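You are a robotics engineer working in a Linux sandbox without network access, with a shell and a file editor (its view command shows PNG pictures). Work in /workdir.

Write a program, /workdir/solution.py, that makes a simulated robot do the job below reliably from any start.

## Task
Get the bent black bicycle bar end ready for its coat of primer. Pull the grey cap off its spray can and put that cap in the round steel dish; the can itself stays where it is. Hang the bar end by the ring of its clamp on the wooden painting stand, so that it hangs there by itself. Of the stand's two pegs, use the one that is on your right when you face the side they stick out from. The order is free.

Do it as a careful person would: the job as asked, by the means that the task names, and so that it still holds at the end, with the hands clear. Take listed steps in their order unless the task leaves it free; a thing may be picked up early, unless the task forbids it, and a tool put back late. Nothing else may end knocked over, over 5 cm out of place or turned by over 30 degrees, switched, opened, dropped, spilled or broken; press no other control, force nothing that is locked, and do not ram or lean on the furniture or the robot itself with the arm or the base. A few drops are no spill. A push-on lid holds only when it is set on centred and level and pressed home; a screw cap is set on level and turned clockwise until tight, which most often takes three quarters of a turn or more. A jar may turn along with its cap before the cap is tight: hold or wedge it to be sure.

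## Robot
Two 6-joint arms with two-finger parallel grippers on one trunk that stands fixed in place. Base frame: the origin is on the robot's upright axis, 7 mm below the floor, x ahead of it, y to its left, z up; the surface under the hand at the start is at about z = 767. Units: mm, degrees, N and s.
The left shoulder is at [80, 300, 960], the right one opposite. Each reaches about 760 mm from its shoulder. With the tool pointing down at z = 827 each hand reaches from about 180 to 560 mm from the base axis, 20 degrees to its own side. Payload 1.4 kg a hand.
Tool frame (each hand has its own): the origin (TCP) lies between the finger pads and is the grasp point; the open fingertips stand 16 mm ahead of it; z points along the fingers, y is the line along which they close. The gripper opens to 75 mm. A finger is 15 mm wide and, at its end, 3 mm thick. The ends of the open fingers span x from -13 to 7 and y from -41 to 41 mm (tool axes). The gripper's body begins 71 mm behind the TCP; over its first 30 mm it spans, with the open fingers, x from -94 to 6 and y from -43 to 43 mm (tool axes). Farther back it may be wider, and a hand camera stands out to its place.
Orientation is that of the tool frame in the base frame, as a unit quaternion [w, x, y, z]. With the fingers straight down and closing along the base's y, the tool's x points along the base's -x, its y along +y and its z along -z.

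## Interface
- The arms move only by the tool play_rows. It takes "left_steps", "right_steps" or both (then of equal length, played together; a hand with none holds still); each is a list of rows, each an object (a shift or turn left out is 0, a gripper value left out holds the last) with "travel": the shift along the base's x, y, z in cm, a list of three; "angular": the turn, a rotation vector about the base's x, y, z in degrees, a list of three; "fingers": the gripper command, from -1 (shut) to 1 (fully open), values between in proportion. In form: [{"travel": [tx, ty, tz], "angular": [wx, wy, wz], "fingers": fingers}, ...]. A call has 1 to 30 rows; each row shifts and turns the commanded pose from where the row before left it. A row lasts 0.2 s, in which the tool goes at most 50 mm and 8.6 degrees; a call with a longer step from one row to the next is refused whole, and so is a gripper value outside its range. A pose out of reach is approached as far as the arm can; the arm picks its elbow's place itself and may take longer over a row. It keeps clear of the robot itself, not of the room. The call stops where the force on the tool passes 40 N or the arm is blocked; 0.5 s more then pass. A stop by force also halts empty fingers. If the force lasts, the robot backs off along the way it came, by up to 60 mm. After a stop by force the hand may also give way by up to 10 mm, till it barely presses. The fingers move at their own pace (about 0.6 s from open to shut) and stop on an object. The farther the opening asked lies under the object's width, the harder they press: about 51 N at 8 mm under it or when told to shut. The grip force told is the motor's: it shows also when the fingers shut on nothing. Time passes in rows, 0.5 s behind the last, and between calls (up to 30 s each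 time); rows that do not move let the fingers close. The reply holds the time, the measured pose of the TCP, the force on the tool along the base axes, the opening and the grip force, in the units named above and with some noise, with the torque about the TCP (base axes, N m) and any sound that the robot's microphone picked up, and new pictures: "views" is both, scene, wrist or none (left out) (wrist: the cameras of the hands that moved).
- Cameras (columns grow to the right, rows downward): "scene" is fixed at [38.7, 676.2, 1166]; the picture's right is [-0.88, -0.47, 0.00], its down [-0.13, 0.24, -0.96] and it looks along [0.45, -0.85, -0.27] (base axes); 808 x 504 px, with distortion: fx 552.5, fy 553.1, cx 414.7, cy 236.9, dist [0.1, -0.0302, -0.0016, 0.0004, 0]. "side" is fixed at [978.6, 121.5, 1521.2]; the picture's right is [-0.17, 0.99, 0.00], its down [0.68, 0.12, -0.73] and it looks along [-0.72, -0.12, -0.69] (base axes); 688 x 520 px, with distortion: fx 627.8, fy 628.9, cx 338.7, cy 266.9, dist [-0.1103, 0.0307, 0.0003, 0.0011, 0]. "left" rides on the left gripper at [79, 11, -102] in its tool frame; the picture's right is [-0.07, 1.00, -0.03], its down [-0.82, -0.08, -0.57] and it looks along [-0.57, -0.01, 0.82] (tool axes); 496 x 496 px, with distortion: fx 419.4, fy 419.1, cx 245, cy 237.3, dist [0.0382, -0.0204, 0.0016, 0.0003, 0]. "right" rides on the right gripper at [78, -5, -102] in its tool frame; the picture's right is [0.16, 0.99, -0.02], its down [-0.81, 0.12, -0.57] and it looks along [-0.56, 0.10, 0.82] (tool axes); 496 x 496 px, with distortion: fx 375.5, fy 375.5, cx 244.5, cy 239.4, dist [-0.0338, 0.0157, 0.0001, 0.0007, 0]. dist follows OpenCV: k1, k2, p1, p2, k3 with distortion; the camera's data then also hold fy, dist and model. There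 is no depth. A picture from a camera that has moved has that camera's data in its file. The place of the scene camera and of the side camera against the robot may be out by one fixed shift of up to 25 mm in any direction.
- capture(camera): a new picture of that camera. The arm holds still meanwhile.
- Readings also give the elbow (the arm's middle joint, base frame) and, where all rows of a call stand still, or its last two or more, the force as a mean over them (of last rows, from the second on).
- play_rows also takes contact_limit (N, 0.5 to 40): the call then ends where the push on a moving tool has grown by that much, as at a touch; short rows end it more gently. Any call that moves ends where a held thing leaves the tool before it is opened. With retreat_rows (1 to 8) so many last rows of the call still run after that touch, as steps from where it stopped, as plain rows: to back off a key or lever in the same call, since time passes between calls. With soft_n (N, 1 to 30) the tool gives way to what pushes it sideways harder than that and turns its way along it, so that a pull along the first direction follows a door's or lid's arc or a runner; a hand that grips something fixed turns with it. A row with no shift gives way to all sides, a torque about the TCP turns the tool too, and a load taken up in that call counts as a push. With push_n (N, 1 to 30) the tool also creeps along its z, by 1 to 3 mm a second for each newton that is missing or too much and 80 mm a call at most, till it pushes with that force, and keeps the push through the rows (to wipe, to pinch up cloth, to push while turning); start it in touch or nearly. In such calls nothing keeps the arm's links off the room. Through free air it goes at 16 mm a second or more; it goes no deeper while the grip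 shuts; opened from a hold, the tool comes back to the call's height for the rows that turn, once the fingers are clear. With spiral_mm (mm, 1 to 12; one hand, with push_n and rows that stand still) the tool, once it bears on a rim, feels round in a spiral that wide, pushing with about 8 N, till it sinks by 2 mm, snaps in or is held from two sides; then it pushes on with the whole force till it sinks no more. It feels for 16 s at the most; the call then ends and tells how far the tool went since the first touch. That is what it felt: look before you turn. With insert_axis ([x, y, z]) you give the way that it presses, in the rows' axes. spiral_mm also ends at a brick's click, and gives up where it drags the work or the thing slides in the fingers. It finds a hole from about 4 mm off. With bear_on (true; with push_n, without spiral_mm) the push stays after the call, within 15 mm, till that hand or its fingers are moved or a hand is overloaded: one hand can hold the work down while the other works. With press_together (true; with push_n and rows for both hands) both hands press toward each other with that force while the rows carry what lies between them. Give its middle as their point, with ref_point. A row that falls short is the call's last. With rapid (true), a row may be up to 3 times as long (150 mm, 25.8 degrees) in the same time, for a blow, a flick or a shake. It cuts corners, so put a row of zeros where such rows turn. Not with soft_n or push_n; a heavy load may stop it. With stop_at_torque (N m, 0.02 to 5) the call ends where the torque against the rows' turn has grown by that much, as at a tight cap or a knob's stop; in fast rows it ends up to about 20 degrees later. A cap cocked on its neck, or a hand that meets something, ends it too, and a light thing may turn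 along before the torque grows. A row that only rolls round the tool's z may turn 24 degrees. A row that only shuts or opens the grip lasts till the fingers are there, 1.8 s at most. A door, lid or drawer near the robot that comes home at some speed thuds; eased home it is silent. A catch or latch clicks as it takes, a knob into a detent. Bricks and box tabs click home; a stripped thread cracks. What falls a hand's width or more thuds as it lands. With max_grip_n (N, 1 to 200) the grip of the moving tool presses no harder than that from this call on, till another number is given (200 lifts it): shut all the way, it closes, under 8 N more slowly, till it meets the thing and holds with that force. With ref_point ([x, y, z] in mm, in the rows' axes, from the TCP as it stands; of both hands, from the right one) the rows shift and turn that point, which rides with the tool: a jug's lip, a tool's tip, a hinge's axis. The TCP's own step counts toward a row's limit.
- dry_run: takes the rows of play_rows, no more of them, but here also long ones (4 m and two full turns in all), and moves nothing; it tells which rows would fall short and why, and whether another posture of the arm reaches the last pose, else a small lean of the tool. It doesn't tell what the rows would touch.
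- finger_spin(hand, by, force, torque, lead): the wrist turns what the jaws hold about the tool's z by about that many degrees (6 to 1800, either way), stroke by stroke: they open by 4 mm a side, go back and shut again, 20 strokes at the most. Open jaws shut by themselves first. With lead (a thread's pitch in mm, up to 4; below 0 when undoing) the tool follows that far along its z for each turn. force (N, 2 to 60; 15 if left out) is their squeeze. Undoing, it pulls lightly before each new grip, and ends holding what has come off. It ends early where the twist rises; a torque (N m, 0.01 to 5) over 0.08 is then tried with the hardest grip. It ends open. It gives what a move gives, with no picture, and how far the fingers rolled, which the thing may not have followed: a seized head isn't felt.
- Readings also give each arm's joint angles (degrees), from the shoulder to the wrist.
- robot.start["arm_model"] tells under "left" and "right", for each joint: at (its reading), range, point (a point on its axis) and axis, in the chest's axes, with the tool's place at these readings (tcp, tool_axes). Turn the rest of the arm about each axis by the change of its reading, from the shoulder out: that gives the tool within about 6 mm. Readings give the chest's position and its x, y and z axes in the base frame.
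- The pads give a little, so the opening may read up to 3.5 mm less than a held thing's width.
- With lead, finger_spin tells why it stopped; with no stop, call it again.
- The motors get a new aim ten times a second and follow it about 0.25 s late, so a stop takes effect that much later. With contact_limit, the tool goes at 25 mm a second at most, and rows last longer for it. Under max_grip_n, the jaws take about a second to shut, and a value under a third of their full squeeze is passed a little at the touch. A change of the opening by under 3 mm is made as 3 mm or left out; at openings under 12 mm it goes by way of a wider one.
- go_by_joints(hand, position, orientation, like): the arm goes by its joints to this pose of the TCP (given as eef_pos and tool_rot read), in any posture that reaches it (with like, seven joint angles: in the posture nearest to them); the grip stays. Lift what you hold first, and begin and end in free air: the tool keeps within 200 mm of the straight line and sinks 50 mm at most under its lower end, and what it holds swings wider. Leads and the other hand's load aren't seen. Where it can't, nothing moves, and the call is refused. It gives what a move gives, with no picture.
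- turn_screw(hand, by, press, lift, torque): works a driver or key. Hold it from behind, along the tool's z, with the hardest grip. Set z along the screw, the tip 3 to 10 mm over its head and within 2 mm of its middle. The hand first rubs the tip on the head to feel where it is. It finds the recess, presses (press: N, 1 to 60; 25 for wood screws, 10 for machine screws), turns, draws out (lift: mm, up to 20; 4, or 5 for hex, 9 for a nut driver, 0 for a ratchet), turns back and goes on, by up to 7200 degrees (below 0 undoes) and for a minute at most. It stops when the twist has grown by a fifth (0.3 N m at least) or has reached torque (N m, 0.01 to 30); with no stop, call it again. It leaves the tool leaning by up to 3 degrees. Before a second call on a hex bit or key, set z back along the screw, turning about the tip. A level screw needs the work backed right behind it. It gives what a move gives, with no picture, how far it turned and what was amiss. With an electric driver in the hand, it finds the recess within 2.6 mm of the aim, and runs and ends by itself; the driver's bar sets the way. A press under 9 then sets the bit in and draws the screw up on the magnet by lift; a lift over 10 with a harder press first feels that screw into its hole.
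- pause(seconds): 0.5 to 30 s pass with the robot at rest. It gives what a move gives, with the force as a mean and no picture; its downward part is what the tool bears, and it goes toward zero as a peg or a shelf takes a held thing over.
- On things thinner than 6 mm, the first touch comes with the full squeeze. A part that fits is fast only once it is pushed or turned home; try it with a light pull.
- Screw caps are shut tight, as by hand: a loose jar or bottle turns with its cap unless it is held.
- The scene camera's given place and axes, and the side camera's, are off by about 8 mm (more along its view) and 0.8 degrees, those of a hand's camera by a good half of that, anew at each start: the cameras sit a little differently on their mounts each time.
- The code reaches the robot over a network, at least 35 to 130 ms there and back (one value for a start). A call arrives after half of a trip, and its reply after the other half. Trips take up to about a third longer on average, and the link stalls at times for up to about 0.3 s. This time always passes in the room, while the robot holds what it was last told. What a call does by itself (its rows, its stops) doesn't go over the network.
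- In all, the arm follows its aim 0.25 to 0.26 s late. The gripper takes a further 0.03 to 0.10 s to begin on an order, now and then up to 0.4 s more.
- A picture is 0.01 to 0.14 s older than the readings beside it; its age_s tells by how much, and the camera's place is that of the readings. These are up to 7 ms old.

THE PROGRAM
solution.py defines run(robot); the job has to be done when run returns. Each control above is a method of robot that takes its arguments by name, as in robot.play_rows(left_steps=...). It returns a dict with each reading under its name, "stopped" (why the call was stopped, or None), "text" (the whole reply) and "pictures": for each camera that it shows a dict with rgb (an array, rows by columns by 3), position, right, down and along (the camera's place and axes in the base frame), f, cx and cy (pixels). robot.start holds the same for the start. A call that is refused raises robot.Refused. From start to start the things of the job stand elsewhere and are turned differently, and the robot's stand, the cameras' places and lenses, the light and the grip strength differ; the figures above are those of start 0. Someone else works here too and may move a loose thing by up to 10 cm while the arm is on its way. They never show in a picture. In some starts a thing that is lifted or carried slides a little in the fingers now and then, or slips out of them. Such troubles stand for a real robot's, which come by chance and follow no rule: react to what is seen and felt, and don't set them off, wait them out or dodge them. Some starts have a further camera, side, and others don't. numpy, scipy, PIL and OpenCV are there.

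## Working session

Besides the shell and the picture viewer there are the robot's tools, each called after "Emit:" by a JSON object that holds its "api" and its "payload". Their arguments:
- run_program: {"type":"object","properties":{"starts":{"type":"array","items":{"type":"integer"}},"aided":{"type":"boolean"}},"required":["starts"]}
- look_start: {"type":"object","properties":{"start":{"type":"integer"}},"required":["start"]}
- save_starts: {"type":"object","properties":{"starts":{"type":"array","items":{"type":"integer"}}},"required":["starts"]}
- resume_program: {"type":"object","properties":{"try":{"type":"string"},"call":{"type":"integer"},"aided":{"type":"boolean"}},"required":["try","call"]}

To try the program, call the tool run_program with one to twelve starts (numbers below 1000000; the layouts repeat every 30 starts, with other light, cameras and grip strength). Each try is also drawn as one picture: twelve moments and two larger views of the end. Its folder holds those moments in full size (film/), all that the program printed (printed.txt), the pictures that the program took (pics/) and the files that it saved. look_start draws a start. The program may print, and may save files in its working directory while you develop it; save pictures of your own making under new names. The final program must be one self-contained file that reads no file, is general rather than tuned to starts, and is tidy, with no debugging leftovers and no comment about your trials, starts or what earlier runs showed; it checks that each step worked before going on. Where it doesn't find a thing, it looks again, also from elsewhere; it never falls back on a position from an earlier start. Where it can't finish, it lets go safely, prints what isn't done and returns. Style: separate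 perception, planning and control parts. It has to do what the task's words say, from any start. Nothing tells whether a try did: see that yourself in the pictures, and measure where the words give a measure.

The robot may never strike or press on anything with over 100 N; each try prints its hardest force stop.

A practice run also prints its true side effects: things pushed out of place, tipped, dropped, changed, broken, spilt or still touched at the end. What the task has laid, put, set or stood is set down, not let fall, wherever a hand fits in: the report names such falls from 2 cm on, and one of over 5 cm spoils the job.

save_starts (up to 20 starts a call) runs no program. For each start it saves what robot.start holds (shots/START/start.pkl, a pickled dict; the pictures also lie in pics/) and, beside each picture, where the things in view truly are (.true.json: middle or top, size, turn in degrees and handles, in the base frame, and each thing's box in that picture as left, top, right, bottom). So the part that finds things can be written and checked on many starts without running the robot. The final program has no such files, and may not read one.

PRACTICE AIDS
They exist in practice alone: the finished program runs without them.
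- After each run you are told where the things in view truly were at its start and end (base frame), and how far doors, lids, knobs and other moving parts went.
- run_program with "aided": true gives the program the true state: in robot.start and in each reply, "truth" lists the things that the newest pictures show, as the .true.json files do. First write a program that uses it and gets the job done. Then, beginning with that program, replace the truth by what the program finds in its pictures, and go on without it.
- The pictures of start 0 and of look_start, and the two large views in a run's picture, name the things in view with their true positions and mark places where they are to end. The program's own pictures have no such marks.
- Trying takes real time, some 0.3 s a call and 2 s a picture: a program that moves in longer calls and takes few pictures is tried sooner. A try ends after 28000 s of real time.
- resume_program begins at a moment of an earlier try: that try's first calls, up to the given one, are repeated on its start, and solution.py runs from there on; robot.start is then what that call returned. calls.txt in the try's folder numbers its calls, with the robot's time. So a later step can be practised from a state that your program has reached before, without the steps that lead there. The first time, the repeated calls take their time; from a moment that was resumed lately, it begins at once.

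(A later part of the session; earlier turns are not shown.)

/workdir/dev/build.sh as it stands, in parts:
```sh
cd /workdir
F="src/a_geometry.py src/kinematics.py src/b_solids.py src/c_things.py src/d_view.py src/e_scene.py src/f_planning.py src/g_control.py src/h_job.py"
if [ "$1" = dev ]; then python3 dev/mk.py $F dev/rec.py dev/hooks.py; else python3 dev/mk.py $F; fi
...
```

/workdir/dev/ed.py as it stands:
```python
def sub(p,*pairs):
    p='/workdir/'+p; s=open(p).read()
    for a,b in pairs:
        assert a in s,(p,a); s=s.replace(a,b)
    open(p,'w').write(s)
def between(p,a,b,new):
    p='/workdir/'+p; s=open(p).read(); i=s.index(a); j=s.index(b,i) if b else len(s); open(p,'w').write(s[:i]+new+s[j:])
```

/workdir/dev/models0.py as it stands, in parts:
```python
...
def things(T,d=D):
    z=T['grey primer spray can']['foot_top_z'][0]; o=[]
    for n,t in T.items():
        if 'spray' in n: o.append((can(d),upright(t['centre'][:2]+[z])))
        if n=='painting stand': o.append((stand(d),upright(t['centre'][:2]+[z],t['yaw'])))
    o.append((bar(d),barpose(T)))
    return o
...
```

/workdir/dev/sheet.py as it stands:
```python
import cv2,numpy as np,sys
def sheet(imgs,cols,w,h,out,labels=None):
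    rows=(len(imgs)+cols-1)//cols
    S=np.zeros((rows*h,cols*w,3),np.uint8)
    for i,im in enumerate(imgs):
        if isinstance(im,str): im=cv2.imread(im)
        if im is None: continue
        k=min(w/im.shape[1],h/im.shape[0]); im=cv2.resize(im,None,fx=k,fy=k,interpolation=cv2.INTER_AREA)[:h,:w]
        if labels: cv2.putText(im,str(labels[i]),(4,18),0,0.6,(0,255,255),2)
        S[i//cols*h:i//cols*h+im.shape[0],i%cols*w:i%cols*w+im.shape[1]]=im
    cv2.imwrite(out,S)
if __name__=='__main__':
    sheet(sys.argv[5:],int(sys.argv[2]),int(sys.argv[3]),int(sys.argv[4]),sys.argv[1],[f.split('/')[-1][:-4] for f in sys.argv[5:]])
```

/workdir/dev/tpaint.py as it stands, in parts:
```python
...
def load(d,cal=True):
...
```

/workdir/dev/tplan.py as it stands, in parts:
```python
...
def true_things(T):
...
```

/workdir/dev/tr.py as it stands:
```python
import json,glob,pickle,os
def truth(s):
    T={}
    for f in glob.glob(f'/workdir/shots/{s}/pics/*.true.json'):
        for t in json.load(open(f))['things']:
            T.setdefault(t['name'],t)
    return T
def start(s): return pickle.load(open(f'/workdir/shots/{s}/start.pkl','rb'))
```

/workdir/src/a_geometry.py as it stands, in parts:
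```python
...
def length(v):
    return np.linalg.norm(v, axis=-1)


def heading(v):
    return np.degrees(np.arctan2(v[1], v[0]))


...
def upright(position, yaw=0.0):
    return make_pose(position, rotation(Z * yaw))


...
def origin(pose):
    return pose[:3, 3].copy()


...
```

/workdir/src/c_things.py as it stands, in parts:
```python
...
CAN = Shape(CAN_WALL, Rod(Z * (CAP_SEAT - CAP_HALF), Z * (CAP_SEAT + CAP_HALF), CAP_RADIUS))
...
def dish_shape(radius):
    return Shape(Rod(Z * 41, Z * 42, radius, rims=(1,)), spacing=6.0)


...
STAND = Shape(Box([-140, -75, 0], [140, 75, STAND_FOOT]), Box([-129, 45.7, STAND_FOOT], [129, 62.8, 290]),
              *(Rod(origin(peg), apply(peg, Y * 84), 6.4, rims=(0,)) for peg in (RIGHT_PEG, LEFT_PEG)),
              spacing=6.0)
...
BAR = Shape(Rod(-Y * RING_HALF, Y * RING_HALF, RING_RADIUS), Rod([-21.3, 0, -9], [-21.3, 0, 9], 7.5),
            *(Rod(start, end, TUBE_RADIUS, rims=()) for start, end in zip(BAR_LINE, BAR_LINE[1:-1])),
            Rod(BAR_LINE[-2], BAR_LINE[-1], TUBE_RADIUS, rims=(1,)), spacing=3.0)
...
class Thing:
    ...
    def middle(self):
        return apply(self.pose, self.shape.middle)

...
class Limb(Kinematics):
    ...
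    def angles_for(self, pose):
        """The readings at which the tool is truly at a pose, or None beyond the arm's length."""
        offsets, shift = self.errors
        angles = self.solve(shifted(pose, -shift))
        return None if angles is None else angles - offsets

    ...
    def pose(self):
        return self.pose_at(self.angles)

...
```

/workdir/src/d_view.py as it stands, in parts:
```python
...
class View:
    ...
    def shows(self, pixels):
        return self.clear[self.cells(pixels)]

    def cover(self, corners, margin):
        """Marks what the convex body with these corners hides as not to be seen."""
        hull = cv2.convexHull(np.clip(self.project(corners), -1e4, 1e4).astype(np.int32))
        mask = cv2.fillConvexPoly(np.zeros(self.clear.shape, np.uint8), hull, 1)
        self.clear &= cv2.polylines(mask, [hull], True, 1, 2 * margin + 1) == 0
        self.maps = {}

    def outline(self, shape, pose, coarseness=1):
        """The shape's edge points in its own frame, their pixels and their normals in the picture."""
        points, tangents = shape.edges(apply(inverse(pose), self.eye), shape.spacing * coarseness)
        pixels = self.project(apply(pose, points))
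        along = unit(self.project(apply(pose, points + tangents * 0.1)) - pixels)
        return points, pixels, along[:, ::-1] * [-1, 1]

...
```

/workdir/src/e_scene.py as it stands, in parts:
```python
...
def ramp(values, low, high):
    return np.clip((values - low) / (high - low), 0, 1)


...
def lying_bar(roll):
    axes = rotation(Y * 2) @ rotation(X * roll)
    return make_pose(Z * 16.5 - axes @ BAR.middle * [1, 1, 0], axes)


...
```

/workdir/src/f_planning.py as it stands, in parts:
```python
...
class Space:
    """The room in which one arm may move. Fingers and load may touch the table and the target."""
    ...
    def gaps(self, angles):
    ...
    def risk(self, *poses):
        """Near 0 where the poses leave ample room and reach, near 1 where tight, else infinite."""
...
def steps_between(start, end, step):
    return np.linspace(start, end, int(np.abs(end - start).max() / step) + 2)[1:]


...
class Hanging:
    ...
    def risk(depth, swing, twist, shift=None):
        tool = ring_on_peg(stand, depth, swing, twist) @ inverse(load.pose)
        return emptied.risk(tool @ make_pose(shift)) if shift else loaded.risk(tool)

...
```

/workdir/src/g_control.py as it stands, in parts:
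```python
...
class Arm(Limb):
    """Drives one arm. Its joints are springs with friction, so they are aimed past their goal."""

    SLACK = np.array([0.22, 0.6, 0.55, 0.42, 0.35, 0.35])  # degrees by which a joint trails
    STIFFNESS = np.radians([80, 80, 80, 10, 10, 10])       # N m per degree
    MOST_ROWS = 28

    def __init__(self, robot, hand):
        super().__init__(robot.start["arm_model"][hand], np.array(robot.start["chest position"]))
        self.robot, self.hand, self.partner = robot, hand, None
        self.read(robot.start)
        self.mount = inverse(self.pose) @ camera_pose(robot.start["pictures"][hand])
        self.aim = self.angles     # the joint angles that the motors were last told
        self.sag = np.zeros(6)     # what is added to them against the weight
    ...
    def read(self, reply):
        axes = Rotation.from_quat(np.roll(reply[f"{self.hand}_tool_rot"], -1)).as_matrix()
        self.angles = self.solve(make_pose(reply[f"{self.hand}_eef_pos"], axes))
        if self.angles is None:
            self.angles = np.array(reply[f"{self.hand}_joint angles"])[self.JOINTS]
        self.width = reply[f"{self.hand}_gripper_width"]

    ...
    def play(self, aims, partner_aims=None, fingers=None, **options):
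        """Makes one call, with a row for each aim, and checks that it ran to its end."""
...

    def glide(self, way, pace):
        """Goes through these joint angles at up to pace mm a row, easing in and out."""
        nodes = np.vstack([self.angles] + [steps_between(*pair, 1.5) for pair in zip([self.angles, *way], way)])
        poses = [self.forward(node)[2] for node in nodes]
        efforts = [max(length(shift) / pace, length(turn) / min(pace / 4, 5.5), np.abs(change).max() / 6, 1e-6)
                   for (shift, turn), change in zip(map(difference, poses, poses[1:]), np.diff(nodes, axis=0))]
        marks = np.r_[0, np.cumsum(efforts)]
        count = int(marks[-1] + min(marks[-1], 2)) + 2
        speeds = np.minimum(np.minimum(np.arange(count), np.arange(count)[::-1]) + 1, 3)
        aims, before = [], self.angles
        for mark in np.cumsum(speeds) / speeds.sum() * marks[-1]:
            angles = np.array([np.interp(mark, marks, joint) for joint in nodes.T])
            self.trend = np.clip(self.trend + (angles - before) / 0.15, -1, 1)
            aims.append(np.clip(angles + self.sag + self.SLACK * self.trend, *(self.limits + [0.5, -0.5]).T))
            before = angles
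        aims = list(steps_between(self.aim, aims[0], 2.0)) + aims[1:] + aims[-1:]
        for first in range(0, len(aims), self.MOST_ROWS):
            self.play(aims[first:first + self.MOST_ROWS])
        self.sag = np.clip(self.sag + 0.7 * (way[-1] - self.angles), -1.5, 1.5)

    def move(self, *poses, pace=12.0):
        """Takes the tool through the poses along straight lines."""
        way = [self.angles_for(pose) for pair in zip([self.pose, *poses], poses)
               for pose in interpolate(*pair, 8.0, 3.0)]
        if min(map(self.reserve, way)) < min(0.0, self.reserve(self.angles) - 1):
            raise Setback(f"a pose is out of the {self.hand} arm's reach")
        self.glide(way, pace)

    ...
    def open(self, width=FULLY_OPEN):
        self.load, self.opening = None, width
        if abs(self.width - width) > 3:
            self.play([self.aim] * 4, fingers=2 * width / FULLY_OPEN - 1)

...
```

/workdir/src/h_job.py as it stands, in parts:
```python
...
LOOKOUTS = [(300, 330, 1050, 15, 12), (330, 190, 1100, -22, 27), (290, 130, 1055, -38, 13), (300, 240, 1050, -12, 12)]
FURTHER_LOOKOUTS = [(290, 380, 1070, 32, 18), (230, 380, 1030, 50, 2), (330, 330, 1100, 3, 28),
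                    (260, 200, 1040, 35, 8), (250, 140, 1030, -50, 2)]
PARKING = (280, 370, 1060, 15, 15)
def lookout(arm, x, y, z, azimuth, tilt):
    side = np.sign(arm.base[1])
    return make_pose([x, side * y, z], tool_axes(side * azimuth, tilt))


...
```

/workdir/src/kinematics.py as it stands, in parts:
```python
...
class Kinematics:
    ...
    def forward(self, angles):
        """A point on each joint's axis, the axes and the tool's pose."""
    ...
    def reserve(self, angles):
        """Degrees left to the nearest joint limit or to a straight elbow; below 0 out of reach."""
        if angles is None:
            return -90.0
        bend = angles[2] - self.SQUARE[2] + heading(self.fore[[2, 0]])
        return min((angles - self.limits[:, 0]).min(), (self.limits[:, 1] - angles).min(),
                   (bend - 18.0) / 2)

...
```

```bash
cd /workdir && ls runs/016_start125 | head -40; cd dev && python3 sheet.py /tmp/s.png 4 400 400 ../runs/016_start125/v0[1-8]_find.jpg ../runs/016_start122/v0[1-4]_find.jpg; grep -h "PLAN bar\| load " ../runs/016_start12[1-9]/log.txt | cut -c1-130 | sed 's/  */ /g' | head -90
```

```text
calls.pkl
calls.txt
film
film.png
log.txt
pics
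printed.txt
solution.py
v01_find.jpg
v02_find.jpg
v03_find.jpg
v04_find.jpg
v05_find.jpg
v06_find.jpg
v07_find.jpg
v08_find.jpg
v09_find.jpg
v10_find.jpg
v11_find.jpg
v12_find.jpg
v13_find.jpg
v14_find.jpg
v15_find.jpg
v16_find.jpg
v17_find.jpg
v18_greycan.jpg
v19_greycan.jpg
v20_greycan.jpg
v21_greycan.jpg
v22_greycan.jpg
v23_greycan.jpg
v24_stand.jpg
v25_barend.jpg
v26_barend.jpg
v27_barend.jpg
v28_load.jpg
v29_load.jpg
v30_load.jpg
v31_rel.jpg
v32_rel.jpg
#110 load 0.82/0.64 [ 0.9 -0.1 -0. ] [ 0.7 6.8 -0.5] v27
#112 load 0.75/0.64 [ 0.9 -0.4 -1.8] [-0. 1.3 0. ] v28
#114 load 0.71/0.65 [ 0.1 0.3 -0.7] [-0.1 -0.9 0.1] v30
#116 load 0.73/0.62 [ 0. -0.1 -0.6] [-0.4 -0.6 0.4] v32
PLAN bar right [74. 0. 4.] lean,tilt [ 0. 28.] via None
#147 load 0.81/0.44 [ 1.4 -0.6 -2.4] [-1.6 -0.5 0.6] v39
#150 load 0.86/0.43 [ 0.2 0.3 -0.6] [-0.3 0.1 -0.2] v40
#159 load 0.87/0.43 [ 0.1 0.1 -0. ] [-0.1 0. -0.1] v41
#167 load 0.86/0.44 [ 0.3 0. -0.2] [-0.2 -0. 0.1] v45
#176 load 0.84/0.44 [ 0.5 0.1 -0.4] [-0.3 0. 0.1] v49
#90 load 0.76/0.63 [ 0.3 0.1 -0.9] [-0.4 2.3 0.3] v24
#92 load 0.72/0.63 [ 0.1 -0.1 -0.1] [ 0.1 0. -0.1] v25
#94 load 0.76/0.63 [ 0. 0. -0.] [ 0. -0. -0.] v27
#96 load 0.76/0.63 [ 0. -0. -0.] [ 0. -0. -0.] v29
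PLAN bar left [140. -41.2 5.9] lean,tilt [ 0. 14.] via [444.2 113.1 764.1]
#133 load 0.81/0.50 [-1.5 -1.9 -0.3] [-1.8 0.4 1.2] v40
#135 load 0.80/0.50 [-0.1 0.1 0.2] [-0.6 0.4 0.1] v41
PLAN bar right [140. -41.2 8.5] lean,tilt [16. 13.4] via None
#157 load 0.75/0.50 [-1.6 1.5 -1.8] [-2.7 1.1 1.5] v45
#159 load 0.76/0.50 [-0. 0.2 0.1] [-0.2 0.1 -0. ] v46
#166 load 0.75/0.50 [0.2 0.1 0.3] [-0. 0.1 -0. ] v47
#173 load 0.77/0.49 [ 0.6 -0.2 -0.1] [-0.1 0.5 0.1] v51
#186 load 0.72/0.46 [ 1.3 -0.2 -0.2] [-0.1 0.8 0.1] v55
#68 load 0.86/0.64 [-1.9 0.2 1.6] [-0.2 1.9 0.1] v14
#70 load 0.79/0.62 [ 0.1 -0.2 -0. ] [ 0. 0.2 -0. ] v15
#72 load 0.79/0.62 [ 0. 0. -0.1] [-0. -0.1 0. ] v17
#74 load 0.79/0.62 [ 0. -0. -0.] [ 0. 0. -0.] v19
PLAN bar left [140. -41.2 7.9] lean,tilt [-16. 13.4] via None
#109 load 0.09/0.51 [0. 0. 0.] [0. 0. 0.] v26
#111 load 0.12/0.51 [0. 0. 0.] [0. 0. 0.] v27
#122 load 0.09/0.51 [0. 0. 0.] [0. 0. 0.] v28
#136 load 0.09/0.68 [0. 0. 0.] [0. 0. 0.] v32
#147 load 0.08/0.61 [0. 0. 0.] [0. 0. 0.] v36
PLAN bar left [140. -41.2 5.8] lean,tilt [ 0. 28.] via None
#70 load 0.78/0.66 [ 2.4 -0.8 -1.3] [-1. 1.9 0.9] v28
#72 load 0.78/0.65 [ 0. -0.2 0.1] [0.1 0.1 0.1] v29
#80 load 0.78/0.66 [-0.1 -0.1 0.2] [ 0.1 -0. 0. ] v30
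#91 load 0.79/0.66 [ 1.5 -1.1 -1.2] [0.1 0.8 0.5] v34
#99 load 0.72/0.59 [ 1.6 -1. -1.3] [0.9 0.2 0.1] v38
#56 load 0.79/0.62 [-0.8 0.2 1. ] [-0.5 0.7 0.2] v14
#58 load 0.74/0.62 [ 0.1 -0. -0.2] [ 0. -0.1 -0. ] v15
#60 load 0.78/0.62 [-0. -0. 0.1] [ 0. 0.1 -0. ] v17
#62 load 0.75/0.62 [ 0. 0. -0.1] [ 0.1 -0.1 -0. ] v19
PLAN bar left [140. -41.2 5.8] lean,tilt [ 0. 14.] via [407. 77.2 760.3]
#94 load 0.79/0.58 [-0.1 -0.8 -0.2] [-1.7 1.8 0.8] v26
#96 load 0.79/0.58 [-0.3 -0. 0.1] [-0.5 0.2 0.1] v27
PLAN bar right [74. 0. 4.] lean,tilt [ 0. 28.] via None
#127 load 0.81/0.46 [ 1.5 -0.5 -0.8] [-0.7 0.1 0.2] v31
#129 load 0.84/0.46 [-0.1 0.2 -1.2] [-0.9 -0.5 0.4] v32
#139 load 0.83/0.46 [-0.1 0. 0.1] [-0.1 -0. 0.1] v33
#149 load 0.82/0.46 [ 0.9 0.1 -0.5] [-0.9 0. 0.5] v37
#157 load 0.83/0.46 [ 0.8 0.3 -0.8] [-0.2 0.2 -0.1] v41
#58 load 0.80/0.61 [ 0. 0.2 -0.1] [-0.2 -0.4 0.1] v14
#60 load 0.73/0.61 [-0. -0.1 0. ] [ 0.1 -0. -0.1] v15
#62 load 0.82/0.61 [ 0.1 0.1 -0.1] [-0.1 -0. 0.1] v17
#64 load 0.80/0.61 [0. 0. 0.] [ 0. 0. -0.] v19
PLAN bar left [140. -41.2 6. ] lean,tilt [ 0. 14.] via [454.6 114.3 761.6]
#97 load 0.80/0.58 [ 0.6 -2.1 -1. ] [-1.5 2.7 1.3] v26
#99 load 0.79/0.58 [ 0.2 -0. -0.1] [-0. 0.2 0. ] v27
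PLAN bar right [140. -41.2 8.5] lean,tilt [16. 13.4] via None
#126 load 0.79/0.48 [ 1.6 1.3 -2.4] [-1.8 1.4 1.3] v31
#128 load 0.79/0.48 [-0.2 0.2 0.5] [-0.1 0. -0. ] v32
#139 load 0.81/0.49 [0.3 0.3 0. ] [-0. 0. -0.2] v33
#146 load 0.82/0.48 [ 1.3 -0.6 -0.1] [-0.6 1.6 0.6] v37
#154 load 0.78/0.46 [ 1.7 -0.6 -0.3] [-0.8 1.9 0.6] v41
#63 load 0.83/0.65 [-0.9 -0.3 1.6] [-0.2 1.8 0.2] v15
#65 load 0.80/0.65 [ 0. -0.1 0. ] [-0. 0. 0.] v16
#71 load 0.77/0.64 [ 1.2 0.2 -2. ] [ 0.7 -0.4 -0.8] v19
#72 load 0.78/0.64 [ 0.1 0.1 -0.2] [ 0.1 -0. -0.1] v20
#73 load 0.78/0.64 [-0. -0. 0.1] [-0.1 0. 0.1] v21
#74 load 0.78/0.64 [-0.1 -0. 0. ] [ 0. -0.1 -0. ] v22
#75 load 0.78/0.64 [ 0. 0. -0.] [ 0. 0. -0.] v23
#77 load 0.74/0.65 [ 0.4 0.1 -1. ] [-0.6 -3. 0.7] v24
PLAN bar left [74. 0. 5.7] lean,tilt [-16. 13.4] via None
PLAN bar left [48. 0. 4.] lean,tilt [-16. 13.4] via None
#127 load 0.75/0.33 [ 0.1 -1.5 1.2] [-1.2 0.1 0.6] v33
#130 load 0.71/0.32 [ 0.6 0.2 -0.9] [-1.1 0.2 0.1] v34
#136 load 0.74/0.32 [-0.1 0.2 0.1] [-0.7 -0.1 -0. ] v35
#142 load 0.72/0.33 [ 1.2 -0.2 -0.1] [-0.6 0.7 0.4] v39
#151 load 0.70/0.33 [ 1.2 0.2 -0.5] [-0.6 0.6 0.1] v43
#74 load 0.87/0.64 [-0.2 0.1 -0.7] [ 0. 1. -0.] v15
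#76 load 0.84/0.64 [ 0. 0.1 -0.1] [-0. -0.1 0. ] v16
#78 load 0.76/0.64 [-0.1 0.1 0.1] [-0. 0. 0.] v18
#80 load 0.76/0.64 [ 0. 0. -0.1] [ 0. -0. -0.] v20
PLAN bar left [48. 0. 4.7] lean,tilt [-16. 13.4] via None
#116 load 0.73/0.36 [ 0.1 -1.5 1.9] [-0.7 0.4 0.6] v27
PLAN bar left [140. -41.2 6.7] lean,tilt [-16. -11.5] via [487.2 322. 773.5]
#141 load 0.76/0.30 [ 0.7 -1.6 -2.6] [-0.3 1.1 -0.6] v34
#143 load 0.79/0.30 [-1.4 0.4 3.6] [ 0.2 -2.5 0.3] v35
PLAN bar left [140. -41.2 6.2] lean,tilt [ 0. 28.] via None
```

View /tmp/s.png

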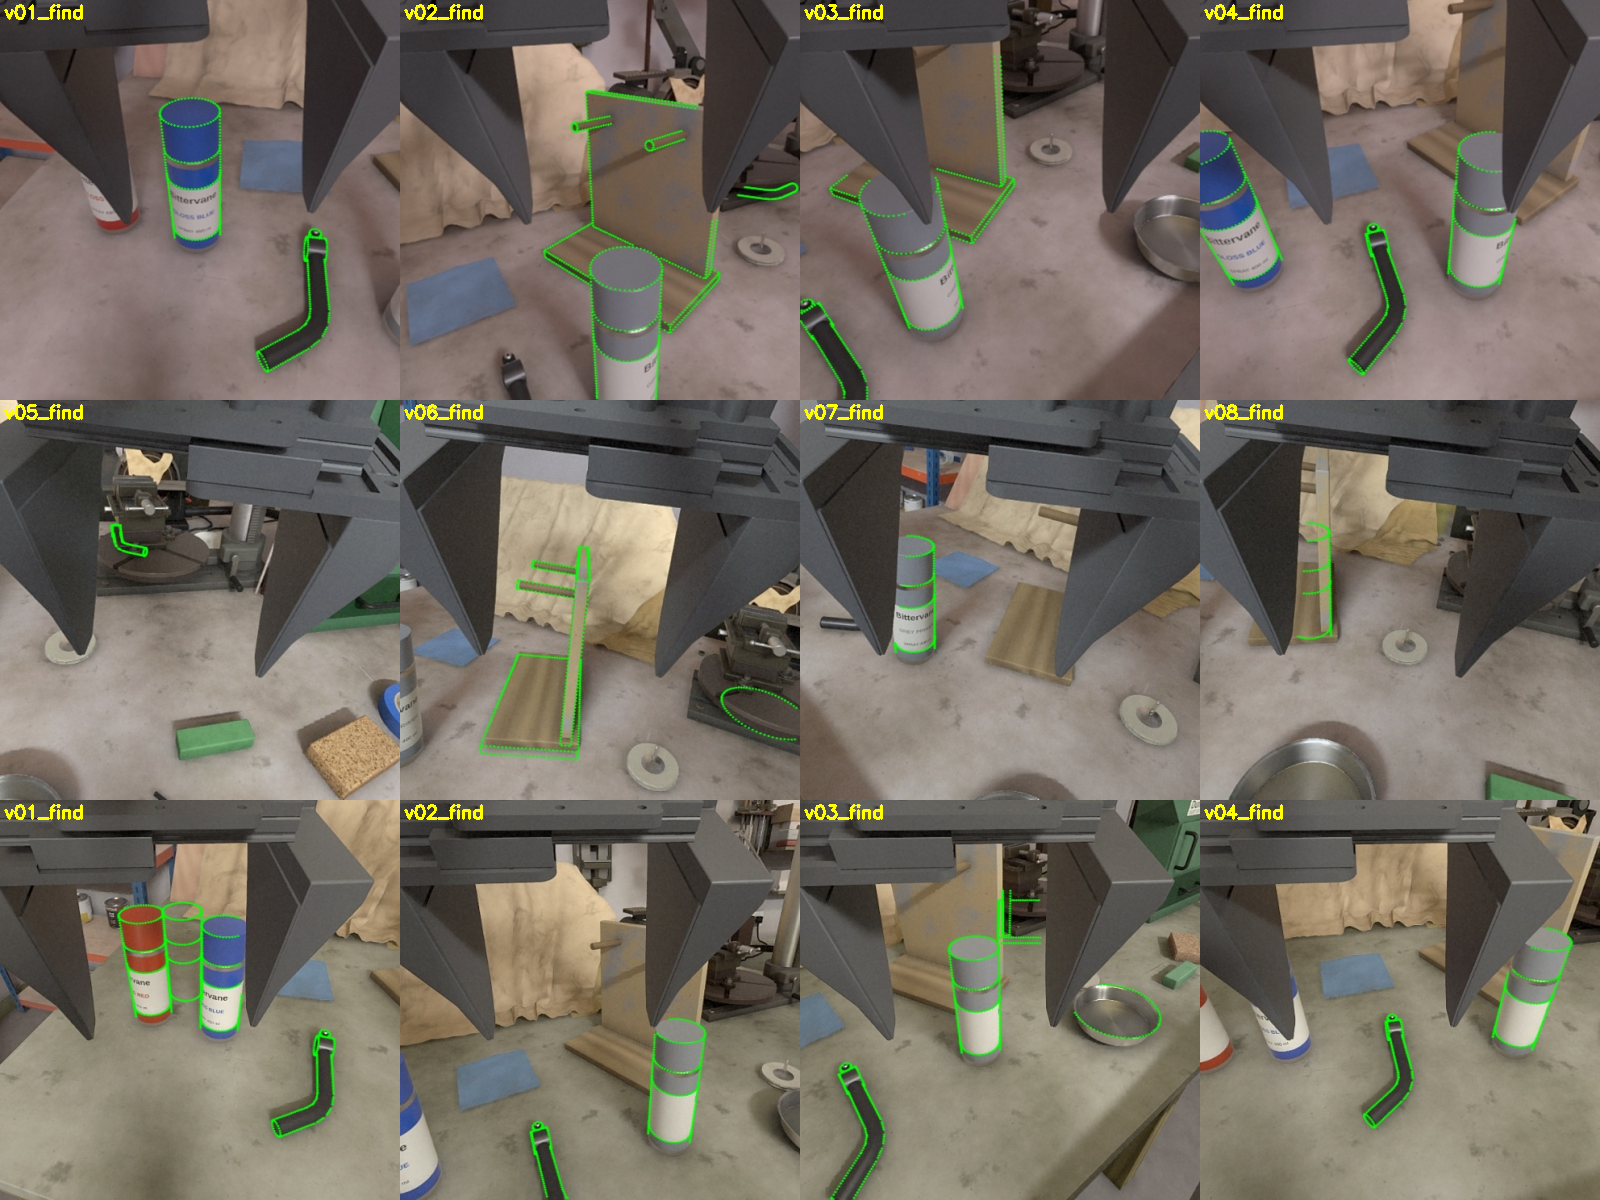

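```bash
cd /workdir/dev && cat tplan.py && python3 - <<'E'
from tplan import *
np.set_printoptions(suppress=True,precision=0,linewidth=190)
P={}
for s in range(30):
    for n,t in true_things(truth(s)).things.items(): P.setdefault(n,[]).append(np.r_[t.middle[:2],heading(t.pose[:,0])])
for n,v in P.items(): v=np.array(v); print(n,v.min(0),v.max(0))
print(list(truth(0).keys()))
E
```

```text
import sys; sys.path.insert(0,'/workdir/src')
from f_planning import *
from tr import *
import time,types
np.set_printoptions(suppress=True,precision=0,linewidth=190)
def true_things(T):
    z=T['grey primer spray can']['foot_top_z'][0]; o={}
    for n,k in(('grey primer spray can','can'),('gloss blue spray can','blue'),('gloss red spray can','red')):
        if n in T: o[k]=Thing(CAN,upright(T[n]['centre'][:2]+[z]))
    t=T['steel parts dish']; o['dish']=Thing(dish_shape(t['size'][1]/2),upright(t['centre'][:2]+[z]))
    t=T['right dowel']; o['stand']=Thing(STAND,upright(t['top'][:2]+[z],t['yaw'])@make_pose([-70,0,0]))
    t=T['right bar end']; p=apply(upright(t['centre'],t['yaw']),[-68,29.2,0]); p[2]=z+16.5
    o['bar']=Thing(BAR,upright(p,t['yaw'])@make_pose(axes=rotation(Y*2)))
    return types.SimpleNamespace(table=z,things=o)
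if __name__=='__main__':
  d=start(0); L=[Limb(d['arm_model'][h],np.array(d['chest position'])) for h in HANDS]
  for s in map(int,sys.argv[1:]) if sys.argv[1:] else range(30):
    sc=true_things(truth(s)); o=sc.things; t0=time.time(); out=[s]
    p=None and plan_uncapping(sc,L,o['can'],o['dish'])
    if p:
        for l,g in(p[:2],p[2:]):
            P=g.on(o['can']); q=l.angles_for(P); sp=Space(sc,l,target=o['can'])
            out+=['LR'[L.index(l)],'%+3d t%d'%(round(wrap(heading(P[:,2])-outward(l,origin(P)))),round(np.degrees(np.arccos(-P[2,2])))),'r%2d g%2d'%(min(l.reserve(q),l.reserve(l.angles_for(g.on(o['can'],1)))),sp.gaps(q).min())]
        out+=['up%2d'%p[1].approach[2],'gap%2d'%gap_between(np.vstack(p[0].balls(p[0].angles_for(p[1].on(o['can'])),65)),np.vstack(p[2].balls(p[2].angles_for(p[3].on(o['can'])),75)))]
    t1=time.time(); o['can'].shape=BARE_CAN; out.append('|')
    p=plan_bar(sc,L,o['bar'],o['stand'],.3)
    if p:
        l,g,place=p; out=[s]
        if place: out+=['via',place.middle[:2],round(heading(-place.pose[:,0]))]; o['bar']=place; l,g,_=plan_bar(sc,L,o['bar'],o['stand'],9)
        ld=Thing(BAR,inverse(g.pose)); c,H=plan_hanging(sc,l,o['stand'],ld); sp=Space(sc,l,target=o['stand'],width=52,load=ld)
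        q=[l.angles_for(ring_on_peg(o['stand'],dd,sw,H.twist)@g.pose) for dd,sw in((-42,H.threading),(0,H.threading),(H.depth,H.threading),(H.depth,H.parting))]
        out+=['LR'[L.index(l)],'x%d l%d t%d'%(g.pose[0,3],round(np.degrees(np.arcsin(g.pose[2,1]))),round(np.degrees(np.arcsin(-g.pose[2,0])))),'pick r%d g%d'%(l.reserve(l.angles_for(g.on(o['bar']))),Space(sc,l,target=o['bar'],width=52).gaps(l.angles_for(g.on(o['bar']))).min()),'c%.2f'%c,H.threading,H.parting,H.twist,H.depth,'r%d g%d'%(min(map(l.reserve,q)),min(sp.gaps(x).min() for x in q))]
    print(*out,'%.0f %.0fs'%(t1-t0,time.time()-t1))
can [ 330. -134.    0.] [584. 205.   0.]
blue [200. 308.   0.] [660. 623.   0.]
red [254. 415.   0.] [662. 585.   0.]
dish [ 313. -343.    0.] [607.  60.   0.]
stand [ 583. -124. -168.] [ 812.  407. -116.]
bar [ 241.  157. -180.] [575. 466. 179.]
['grey primer spray can', 'grey primer can cap', 'steel parts dish', 'right bar end', 'right dowel', 'gloss blue spray can', 'bar of polishing compound', 'pinch bolt', 'gloss blue can cap', 'polishing mop', 'hex key', 'gloss red spray can', 'gloss red can cap', 'sanding block', 'blue rag', 'painting stand']
```

```bash
cd /workdir/dev && python3 - <<'E'
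from ed import *
between('src/g_control.py','    def glide(self','    def move(self','''    def paced(self, path, pace):
        """Aims, one for each row, along a path of joint angles: pace mm apart, closer at its ends."""
        poses = [self.forward(node)[2] for node in path]
        spans = np.abs(np.diff(path, axis=0)).max(axis=1) + 1e-6
        strides = spans / [max(length(shift) / pace, length(turn) / min(pace / 4, 5.5), span / 6)
                           for (shift, turn), span in zip(map(difference, poses, poses[1:]), spans)]
        marks, at, aims = np.r_[0, np.cumsum(spans)], 0.0, []
        while at < marks[-1]:
            ahead = strides[(marks[1:] > at) & (marks[:-1] < at + 6)]
            at += min(ahead.min(), 0.15 + 0.6 * at, 0.08 + 0.35 * (marks[-1] - at))
            aims.append(np.array([np.interp(at, marks, joint) for joint in path.T]))
        return aims

    def glide(self, way, pace):
        """Goes through these joint angles, and learns from where it ends how the arm sags."""
        path, before = [self.aim], self.angles
        for node in np.vstack([steps_between(*pair, 0.5) for pair in zip([self.angles, *way], way)]):
            self.trend = np.clip(self.trend + (node - before) / 0.15, -1, 1)
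            path.append(np.clip(node + self.sag + self.SLACK * self.trend, *(self.limits + [0.5, -0.5]).T))
            before = node
        aims = self.paced(np.array(path), pace) + path[-1:]
        for rows in np.array_split(aims, np.ceil(len(aims) / self.MOST_ROWS)):
            self.play(list(rows))
        self.sag = np.clip(self.sag + 0.6 * (way[-1] - self.angles), -1.5, 1.5)

''')
sub('src/g_control.py',('[0.22, 0.6, 0.55, 0.42, 0.35, 0.35])  #','[0.15, 0.48, 0.37, 0.3, 0.25, 0.25])  #'),('MOST_ROWS = 28','MOST_ROWS = 30'))
E
cat lag.py; sed -n 1,60p ../runs/016_start128/log.txt | grep -v "pull\|settle\|find" | cut -c1-170 | sed 's/  */ /g'
```

```text
"""lag.py RUN a b : per call, the tracking miss and the least true gaps along the commanded rows"""
from tplan import *
import pickle,re
np.set_printoptions(suppress=True,precision=0,linewidth=190)
d=sys.argv[1]; a,b=map(int,sys.argv[2:4]); st,calls=pickle.load(open(d+'/calls.pkl','rb')); s=int(d.split('start')[-1].strip('/'))
sc=true_things(truth(s%30)); cal=[l for l in open(d+'/log.txt') if l.startswith('CAL')][0]; n=np.array(re.findall(r'-?\d+\.?\d*',cal),float)
for t in sc.things.values(): t.pose=shifted(t.pose,Z*(n[0]-sc.table))
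del sc.things['bar']
def rd(r,h): return make_pose(r[h+'_eef_pos'],Rotation.from_quat(np.roll(r[h+'_tool_rot'],-1)).as_matrix())
L={h:Limb(st['arm_model'][h],np.array(st['chest position'])) for h in HANDS}; cmd={h:rd(st,h) for h in HANDS}
L['left'].errors=n[1:7],n[7:10]; L['right'].errors=n[10:16],n[16:19]
for i,(nm,kw,r,_) in enumerate(calls,1):
    for h in HANDS:
        rows=kw.get(h+'_steps'); g=[]
        if not rows: continue
        for j,row in enumerate(rows):
            cmd[h]=make_pose(origin(cmd[h])+10*np.array(row['travel']),rotation(row['angular'])@cmd[h][:3,:3])
            if a<=i<=b:
                parts=L[h].balls(L[h].solve(cmd[h]),r[h+'_gripper_width'])
                g+=[(round(t.gap(p)),k,'THU'[pi],j) for k,t in sc.things.items() for pi,p in enumerate(parts)]
        if a<=i<=b: print(i,h[0],len(rows),'t%d'%r['time_s'],origin(rd(r,h)),'lag',*difference(cmd[h],rd(r,h)),'w',r[h+'_gripper_width'],min(g),r['stopped'] or '',r.get('heard',''))
CAL table 767.9 [ 0.2 -0. -0.1 -3.1 -0.6 -0.5 -14.6 3.3 1.2] [-0.3 -0. 0.1 -0.9 -0.6 5.5 -2.9 -4.5 0.9] 
 grey 398,206 blue 551,471 bar 553,295 stan 709,69 dish 452,-131 red 553,589
#26 see l grey can True 0.78/0.89 [397.1 205.4 768.3] d [-1.1 -0.6 0.4] tilt 0.0 v10
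PLAN cap holder right [(101, 84.0), (-76, 45.0)]
#32 see r grey can True 0.82/0.77 [397.1 205.5 773.5] d [ 0.3 -1.2 5.2] tilt 0.6 v11
 move r [2.5 0.9 5.7]
#35 see r grey can True 0.81/0.75 [396.8 205.8 772.9] d [-0.2 0.4 -0.6] tilt 0.6 v12
 move r [-0.3 -0.8 2.2]
#38 CLOSE r 65.5 [397.3 204.7 893.9]
#41 see l grey can True 0.82/0.28 [396. 200.1 769. ] d [-0.8 -2.4 -3.9] tilt 0.9 v13
#44 see l grey can True 0.83/0.35 [394.6 200.1 769. ] d [-0.6 0.7 -0.1] tilt 1.3 v14
 move l [-2.4 0.3 -3.5]
#49 CLOSE l 63.8 [396.5 204. 955.1]
#56 HEARD pop [4.6, 1.7, 0.6]
 move r [-0.2 -1.8 -6.8]
#63 load 0.83/0.65 [-0.9 -0.3 1.6] [-0.2 1.8 0.2] v15
#65 load 0.80/0.65 [ 0. -0.1 0. ] [-0. 0. 0.] v16
#65 see l dish False 0.00/0.00 [ 452.4 -130.8 767.9] d [0. 0. 0.] tilt 0.0 v17
#69 see r dish True 0.74/1.00 [ 451.2 -130.2 767.3] d [-0.8 0.6 -0.6] tilt 0.4 v18
#70 SETBACK the dish is out of reach
#71 load 0.77/0.64 [ 1.2 0.2 -2. ] [ 0.7 -0.4 -0.8] v19
#71 SETBACK the dish is out of reach
#72 load 0.78/0.64 [ 0.1 0.1 -0.2] [ 0.1 -0. -0.1] v20
#72 SETBACK the dish is out of reach
#73 load 0.78/0.64 [-0. -0. 0.1] [-0.1 0. 0.1] v21
#73 SETBACK the dish is out of reach
#74 load 0.78/0.64 [-0.1 -0. 0. ] [ 0. -0.1 -0. ] v22
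#74 SETBACK the dish is out of reach
#75 load 0.78/0.64 [ 0. 0. -0.] [ 0. 0. -0.] v23
#75 SETBACK the dish is out of reach
#77 load 0.74/0.65 [ 0.4 0.1 -1. ] [-0.6 -3. 0.7] v24
 move l [1.5 0.6 5.8]
#85 see r stand True 0.77/0.76 [711. 70.1 770.3] d [1.1 0.5 2.3] tilt 0.4 v25
#88 see l bar end True 0.74/1.00 [554. 293.1 782.3] d [ 1.5 -2.1 -2.6] tilt 2.4 v26
PLAN bar left [74. 0. 5.7] lean,tilt [-16. 13.4] via None
```

```bash
cd /workdir/dev && cat > cover.py <<'E'
from tpaint import *
sys.path.insert(0,'/workdir/src')
from h_job import *
sc,views=load('../runs/016_start125'); Ls=[views[0].limb,views[-1].limb]; V0=[views[0],views[-1]]
rng=np.random.default_rng(0); z=sc.table
S=[('dish',dish_shape(76),upright([rng.uniform(290,620),rng.uniform(-380,80),z])) for _ in range(60)]
S+=[('bar',BAR,upright([rng.uniform(230,600),rng.uniform(120,500),z],rng.uniform(0,360))@lying_bar(0)) for _ in range(60)]
S+=[('can',CAN,upright([rng.uniform(310,600),rng.uniform(-160,230),z])) for _ in range(30)]
S+=[('can2',CAN,upright([rng.uniform(200,660),rng.uniform(300,630),z])) for _ in range(40)]
S+=[('stand',STAND,true_things(truth(s)).things['stand'].pose) for s in range(30)]
empty=types.SimpleNamespace(table=z,things={})
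def seen(pl):
    out=[]
    for L,v in zip(Ls,V0):
        P=lookout(L,*pl)
        if Space(empty,L).risk(P)>.45: return None
        v.pose=P@L.mount; v.eye=origin(v.pose)
        out.append([v.shows(v.outline(sh,p,4)[1]).mean() for n,sh,p in S])
    return np.array(out)
names=np.array([s[0] for s in S])
def rep(pls,C):
    A=np.sort(np.vstack([C[p] for p in pls]),axis=0)
    return [(n,np.percentile(A[-1][names==n],[0,10,50]),np.percentile(A[-2][names==n],[10])) for n in dict.fromkeys(names)]
def val(pls,C):
    A=np.sort(np.vstack([C[p] for p in pls]),axis=0); w=np.where(names=='can2',.4,1)
    return -(w*((1-A[-1])**2+.25*(1-A[-2])**2)).mean()
C={p:seen(p) for p in LOOKOUTS+FURTHER_LOOKOUTS}; print([p for p in C if C[p] is None]); C={p:v for p,v in C.items() if v is not None}
print(rep([p for p in LOOKOUTS if p in C],C))
t=time.time()
while time.time()-t<240:
    p=(int(rng.integers(22,34))*10,int(rng.integers(10,46))*10,int(rng.integers(103,112))*10,int(rng.integers(-14,15))*5,int(rng.integers(-4,12))*3)
    if p[0]>300 and p[2]<1090 and p[1]<250: continue
    s=seen(p)
    if s is not None: C[p]=s
print(len(C))
for n in (5,6):
    cur=list(C)[:n]
    for it in range(3):
        for k in range(n): cur[k]=max(C,key=lambda p:val(cur[:k]+[p]+cur[k+1:],C))
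    print(sorted(cur,key=lambda p:-p[3]),val(cur,C)); print(rep(cur,C))
E
python3 cover.py
```

```text
[(230, 380, 1030, 50, 2), (260, 200, 1040, 35, 8), (250, 140, 1030, -50, 2)]
[(np.str_('dish'), array([0.27, 0.82, 1.  ]), array([0.59])), (np.str_('bar'), array([0.  , 0.31, 1.  ]), array([0.15])), (np.str_('can'), array([0.8 , 0.98, 1.  ]), array([0.74])), (np.str_('can2'), array([0.  , 0.1 , 0.56]), array([0.])), (np.str_('stand'), array([0.51, 0.83, 1.  ]), array([0.75]))]
1218
[(240, 220, 1090, -10, 27), (220, 280, 1100, -25, 33), (310, 130, 1110, -65, 33), (230, 130, 1080, -70, 27), (220, 200, 1060, -70, 27)] -0.00036869824607017903
[(np.str_('dish'), array([1., 1., 1.]), array([1.])), (np.str_('bar'), array([1., 1., 1.]), array([1.])), (np.str_('can'), array([0.98, 1.  , 1.  ]), array([0.98])), (np.str_('can2'), array([0.81, 1.  , 1.  ]), array([0.89])), (np.str_('stand'), array([1., 1., 1.]), array([0.95]))]
[(240, 320, 1060, -30, 33), (250, 240, 1090, -35, 33), (310, 130, 1110, -65, 33), (220, 200, 1060, -70, 27), (300, 190, 1080, -70, 27), (220, 160, 1060, -70, 18)] -0.0001747655441294036
[(np.str_('dish'), array([1., 1., 1.]), array([1.])), (np.str_('bar'), array([1., 1., 1.]), array([1.])), (np.str_('can'), array([1., 1., 1.]), array([1.])), (np.str_('can2'), array([0.86, 1.  , 1.  ]), array([1.])), (np.str_('stand'), array([1., 1., 1.]), array([1.]))]
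```

```bash
cd /workdir/dev && python3 - <<'E'
from ed import *
sub('dev/cover.py',("[1]).mean() for n,sh,p in S]","[1]).mean()*ramp(length(origin(p)-v.eye),*((1200,700) if n=='stand' else (950,560))) for n,sh,p in S]"),("<240","<150"),("(5,6)","(4,5,6)"),("[(n,np","[(str(n),np"))
E
python3 cover.py
```

```text
[(230, 380, 1030, 50, 2), (260, 200, 1040, 35, 8), (250, 140, 1030, -50, 2)]
[('dish', array([0.27, 0.82, 1.  ]), array([0.59])), ('bar', array([0.  , 0.28, 0.99]), array([0.14])), ('can', array([0.8 , 0.95, 1.  ]), array([0.74])), ('can2', array([0.  , 0.1 , 0.54]), array([0.])), ('stand', array([0.51, 0.81, 0.99]), array([0.74]))]
811
[(250, 260, 1030, 40, 27), (230, 400, 1030, -15, 15), (240, 260, 1030, -25, 33), (220, 110, 1050, -50, 24)] -0.027764424796804292
[('dish', array([0.64, 0.82, 1.  ]), array([0.57])), ('bar', array([0.61, 0.83, 1.  ]), array([0.66])), ('can', array([0.77, 0.87, 1.  ]), array([0.71])), ('can2', array([0.56, 0.65, 0.87]), array([0.24])), ('stand', array([0.72, 0.77, 0.95]), array([0.61]))]
[(270, 270, 1040, 45, 30), (270, 160, 1030, 35, 12), (260, 280, 1040, 35, 12), (300, 150, 1060, -15, 30), (250, 150, 1070, -60, 21)] -0.01828876473734486
[('dish', array([0.82, 0.91, 1.  ]), array([0.59])), ('bar', array([0.74, 0.84, 1.  ]), array([0.62])), ('can', array([0.84, 0.93, 1.  ]), array([0.74])), ('can2', array([0.62, 0.72, 0.9 ]), array([0.48])), ('stand', array([0.74, 0.78, 0.97]), array([0.74]))]
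[(270, 160, 1030, 35, 12), (260, 280, 1040, 35, 12), (220, 420, 1030, 20, 21), (290, 170, 1050, -10, 33), (240, 240, 1030, -20, 27), (220, 180, 1060, -60, 30)] -0.01235616234505163
[('dish', array([0.82, 0.95, 1.  ]), array([0.72])), ('bar', array([0.74, 0.86, 1.  ]), array([0.7])), ('can', array([0.86, 0.97, 1.  ]), array([0.85])), ('can2', array([0.69, 0.76, 0.92]), array([0.48])), ('stand', array([0.65, 0.94, 1.  ]), array([0.71]))]
```

```bash
cd /workdir/dev && python3 - <<'E'
src=open('cover.py').read().split("C={p:seen(p) for p in LOOKOUTS")[0]
exec(src)
A=[(260,290,1040,35,16),(245,390,1035,-12,15),(270,175,1035,28,13),(300,170,1070,-15,30),(240,140,1060,-55,22)]
B=[(290,380,1070,32,18),(240,440,1035,55,14),(330,330,1100,3,28),(335,300,1030,0,0),(300,240,1050,-12,12),(290,130,1040,-38,8)]
for p in A+B+[PARKING]: print(p,['%.2f r%d g%d'%(Space(empty,L).risk(lookout(L,*p)),L.reserve(L.angles_for(lookout(L,*p))),Space(empty,L).gaps(L.angles_for(lookout(L,*p))).min()) for L in Ls])
C={p:seen(p) for p in A+B}
print(rep([p for p in A if C[p] is not None],C))
E
```

```text
(260, 290, 1040, 35, 16) ['0.27 r7 g86', '0.26 r8 g85']
(245, 390, 1035, -12, 15) ['0.23 r8 g85', '0.23 r8 g88']
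(270, 175, 1035, 28, 13) ['0.38 r5 g135', '0.37 r5 g135']
(300, 170, 1070, -15, 30) ['0.03 r21 g88', '0.03 r21 g88']
(240, 140, 1060, -55, 22) ['0.09 r14 g66', '0.10 r14 g67']
(290, 380, 1070, 32, 18) ['0.26 r8 g65', '0.25 r8 g66']
(240, 440, 1035, 55, 14) ['0.15 r11 g59', '0.15 r11 g61']
(330, 330, 1100, 3, 28) ['0.11 r13 g78', '0.11 r13 g79']
(335, 300, 1030, 0, 0) ['inf r0 g50', 'inf r0 g51']
(300, 240, 1050, -12, 12) ['0.28 r7 g58', '0.28 r7 g58']
(290, 130, 1040, -38, 8) ['0.37 r6 g62', '0.37 r5 g63']
(280, 370, 1060, 15, 15) ['0.29 r7 g53', '0.29 r7 g54']
[('dish', array([0.68, 0.86, 1.  ]), array([0.64])), ('bar', array([0.6 , 0.84, 1.  ]), array([0.48])), ('can', array([0.86, 0.93, 1.  ]), array([0.78])), ('can2', array([0.45, 0.62, 0.86]), array([0.25])), ('stand', array([0.58, 0.79, 1.  ]), array([0.71]))]
```

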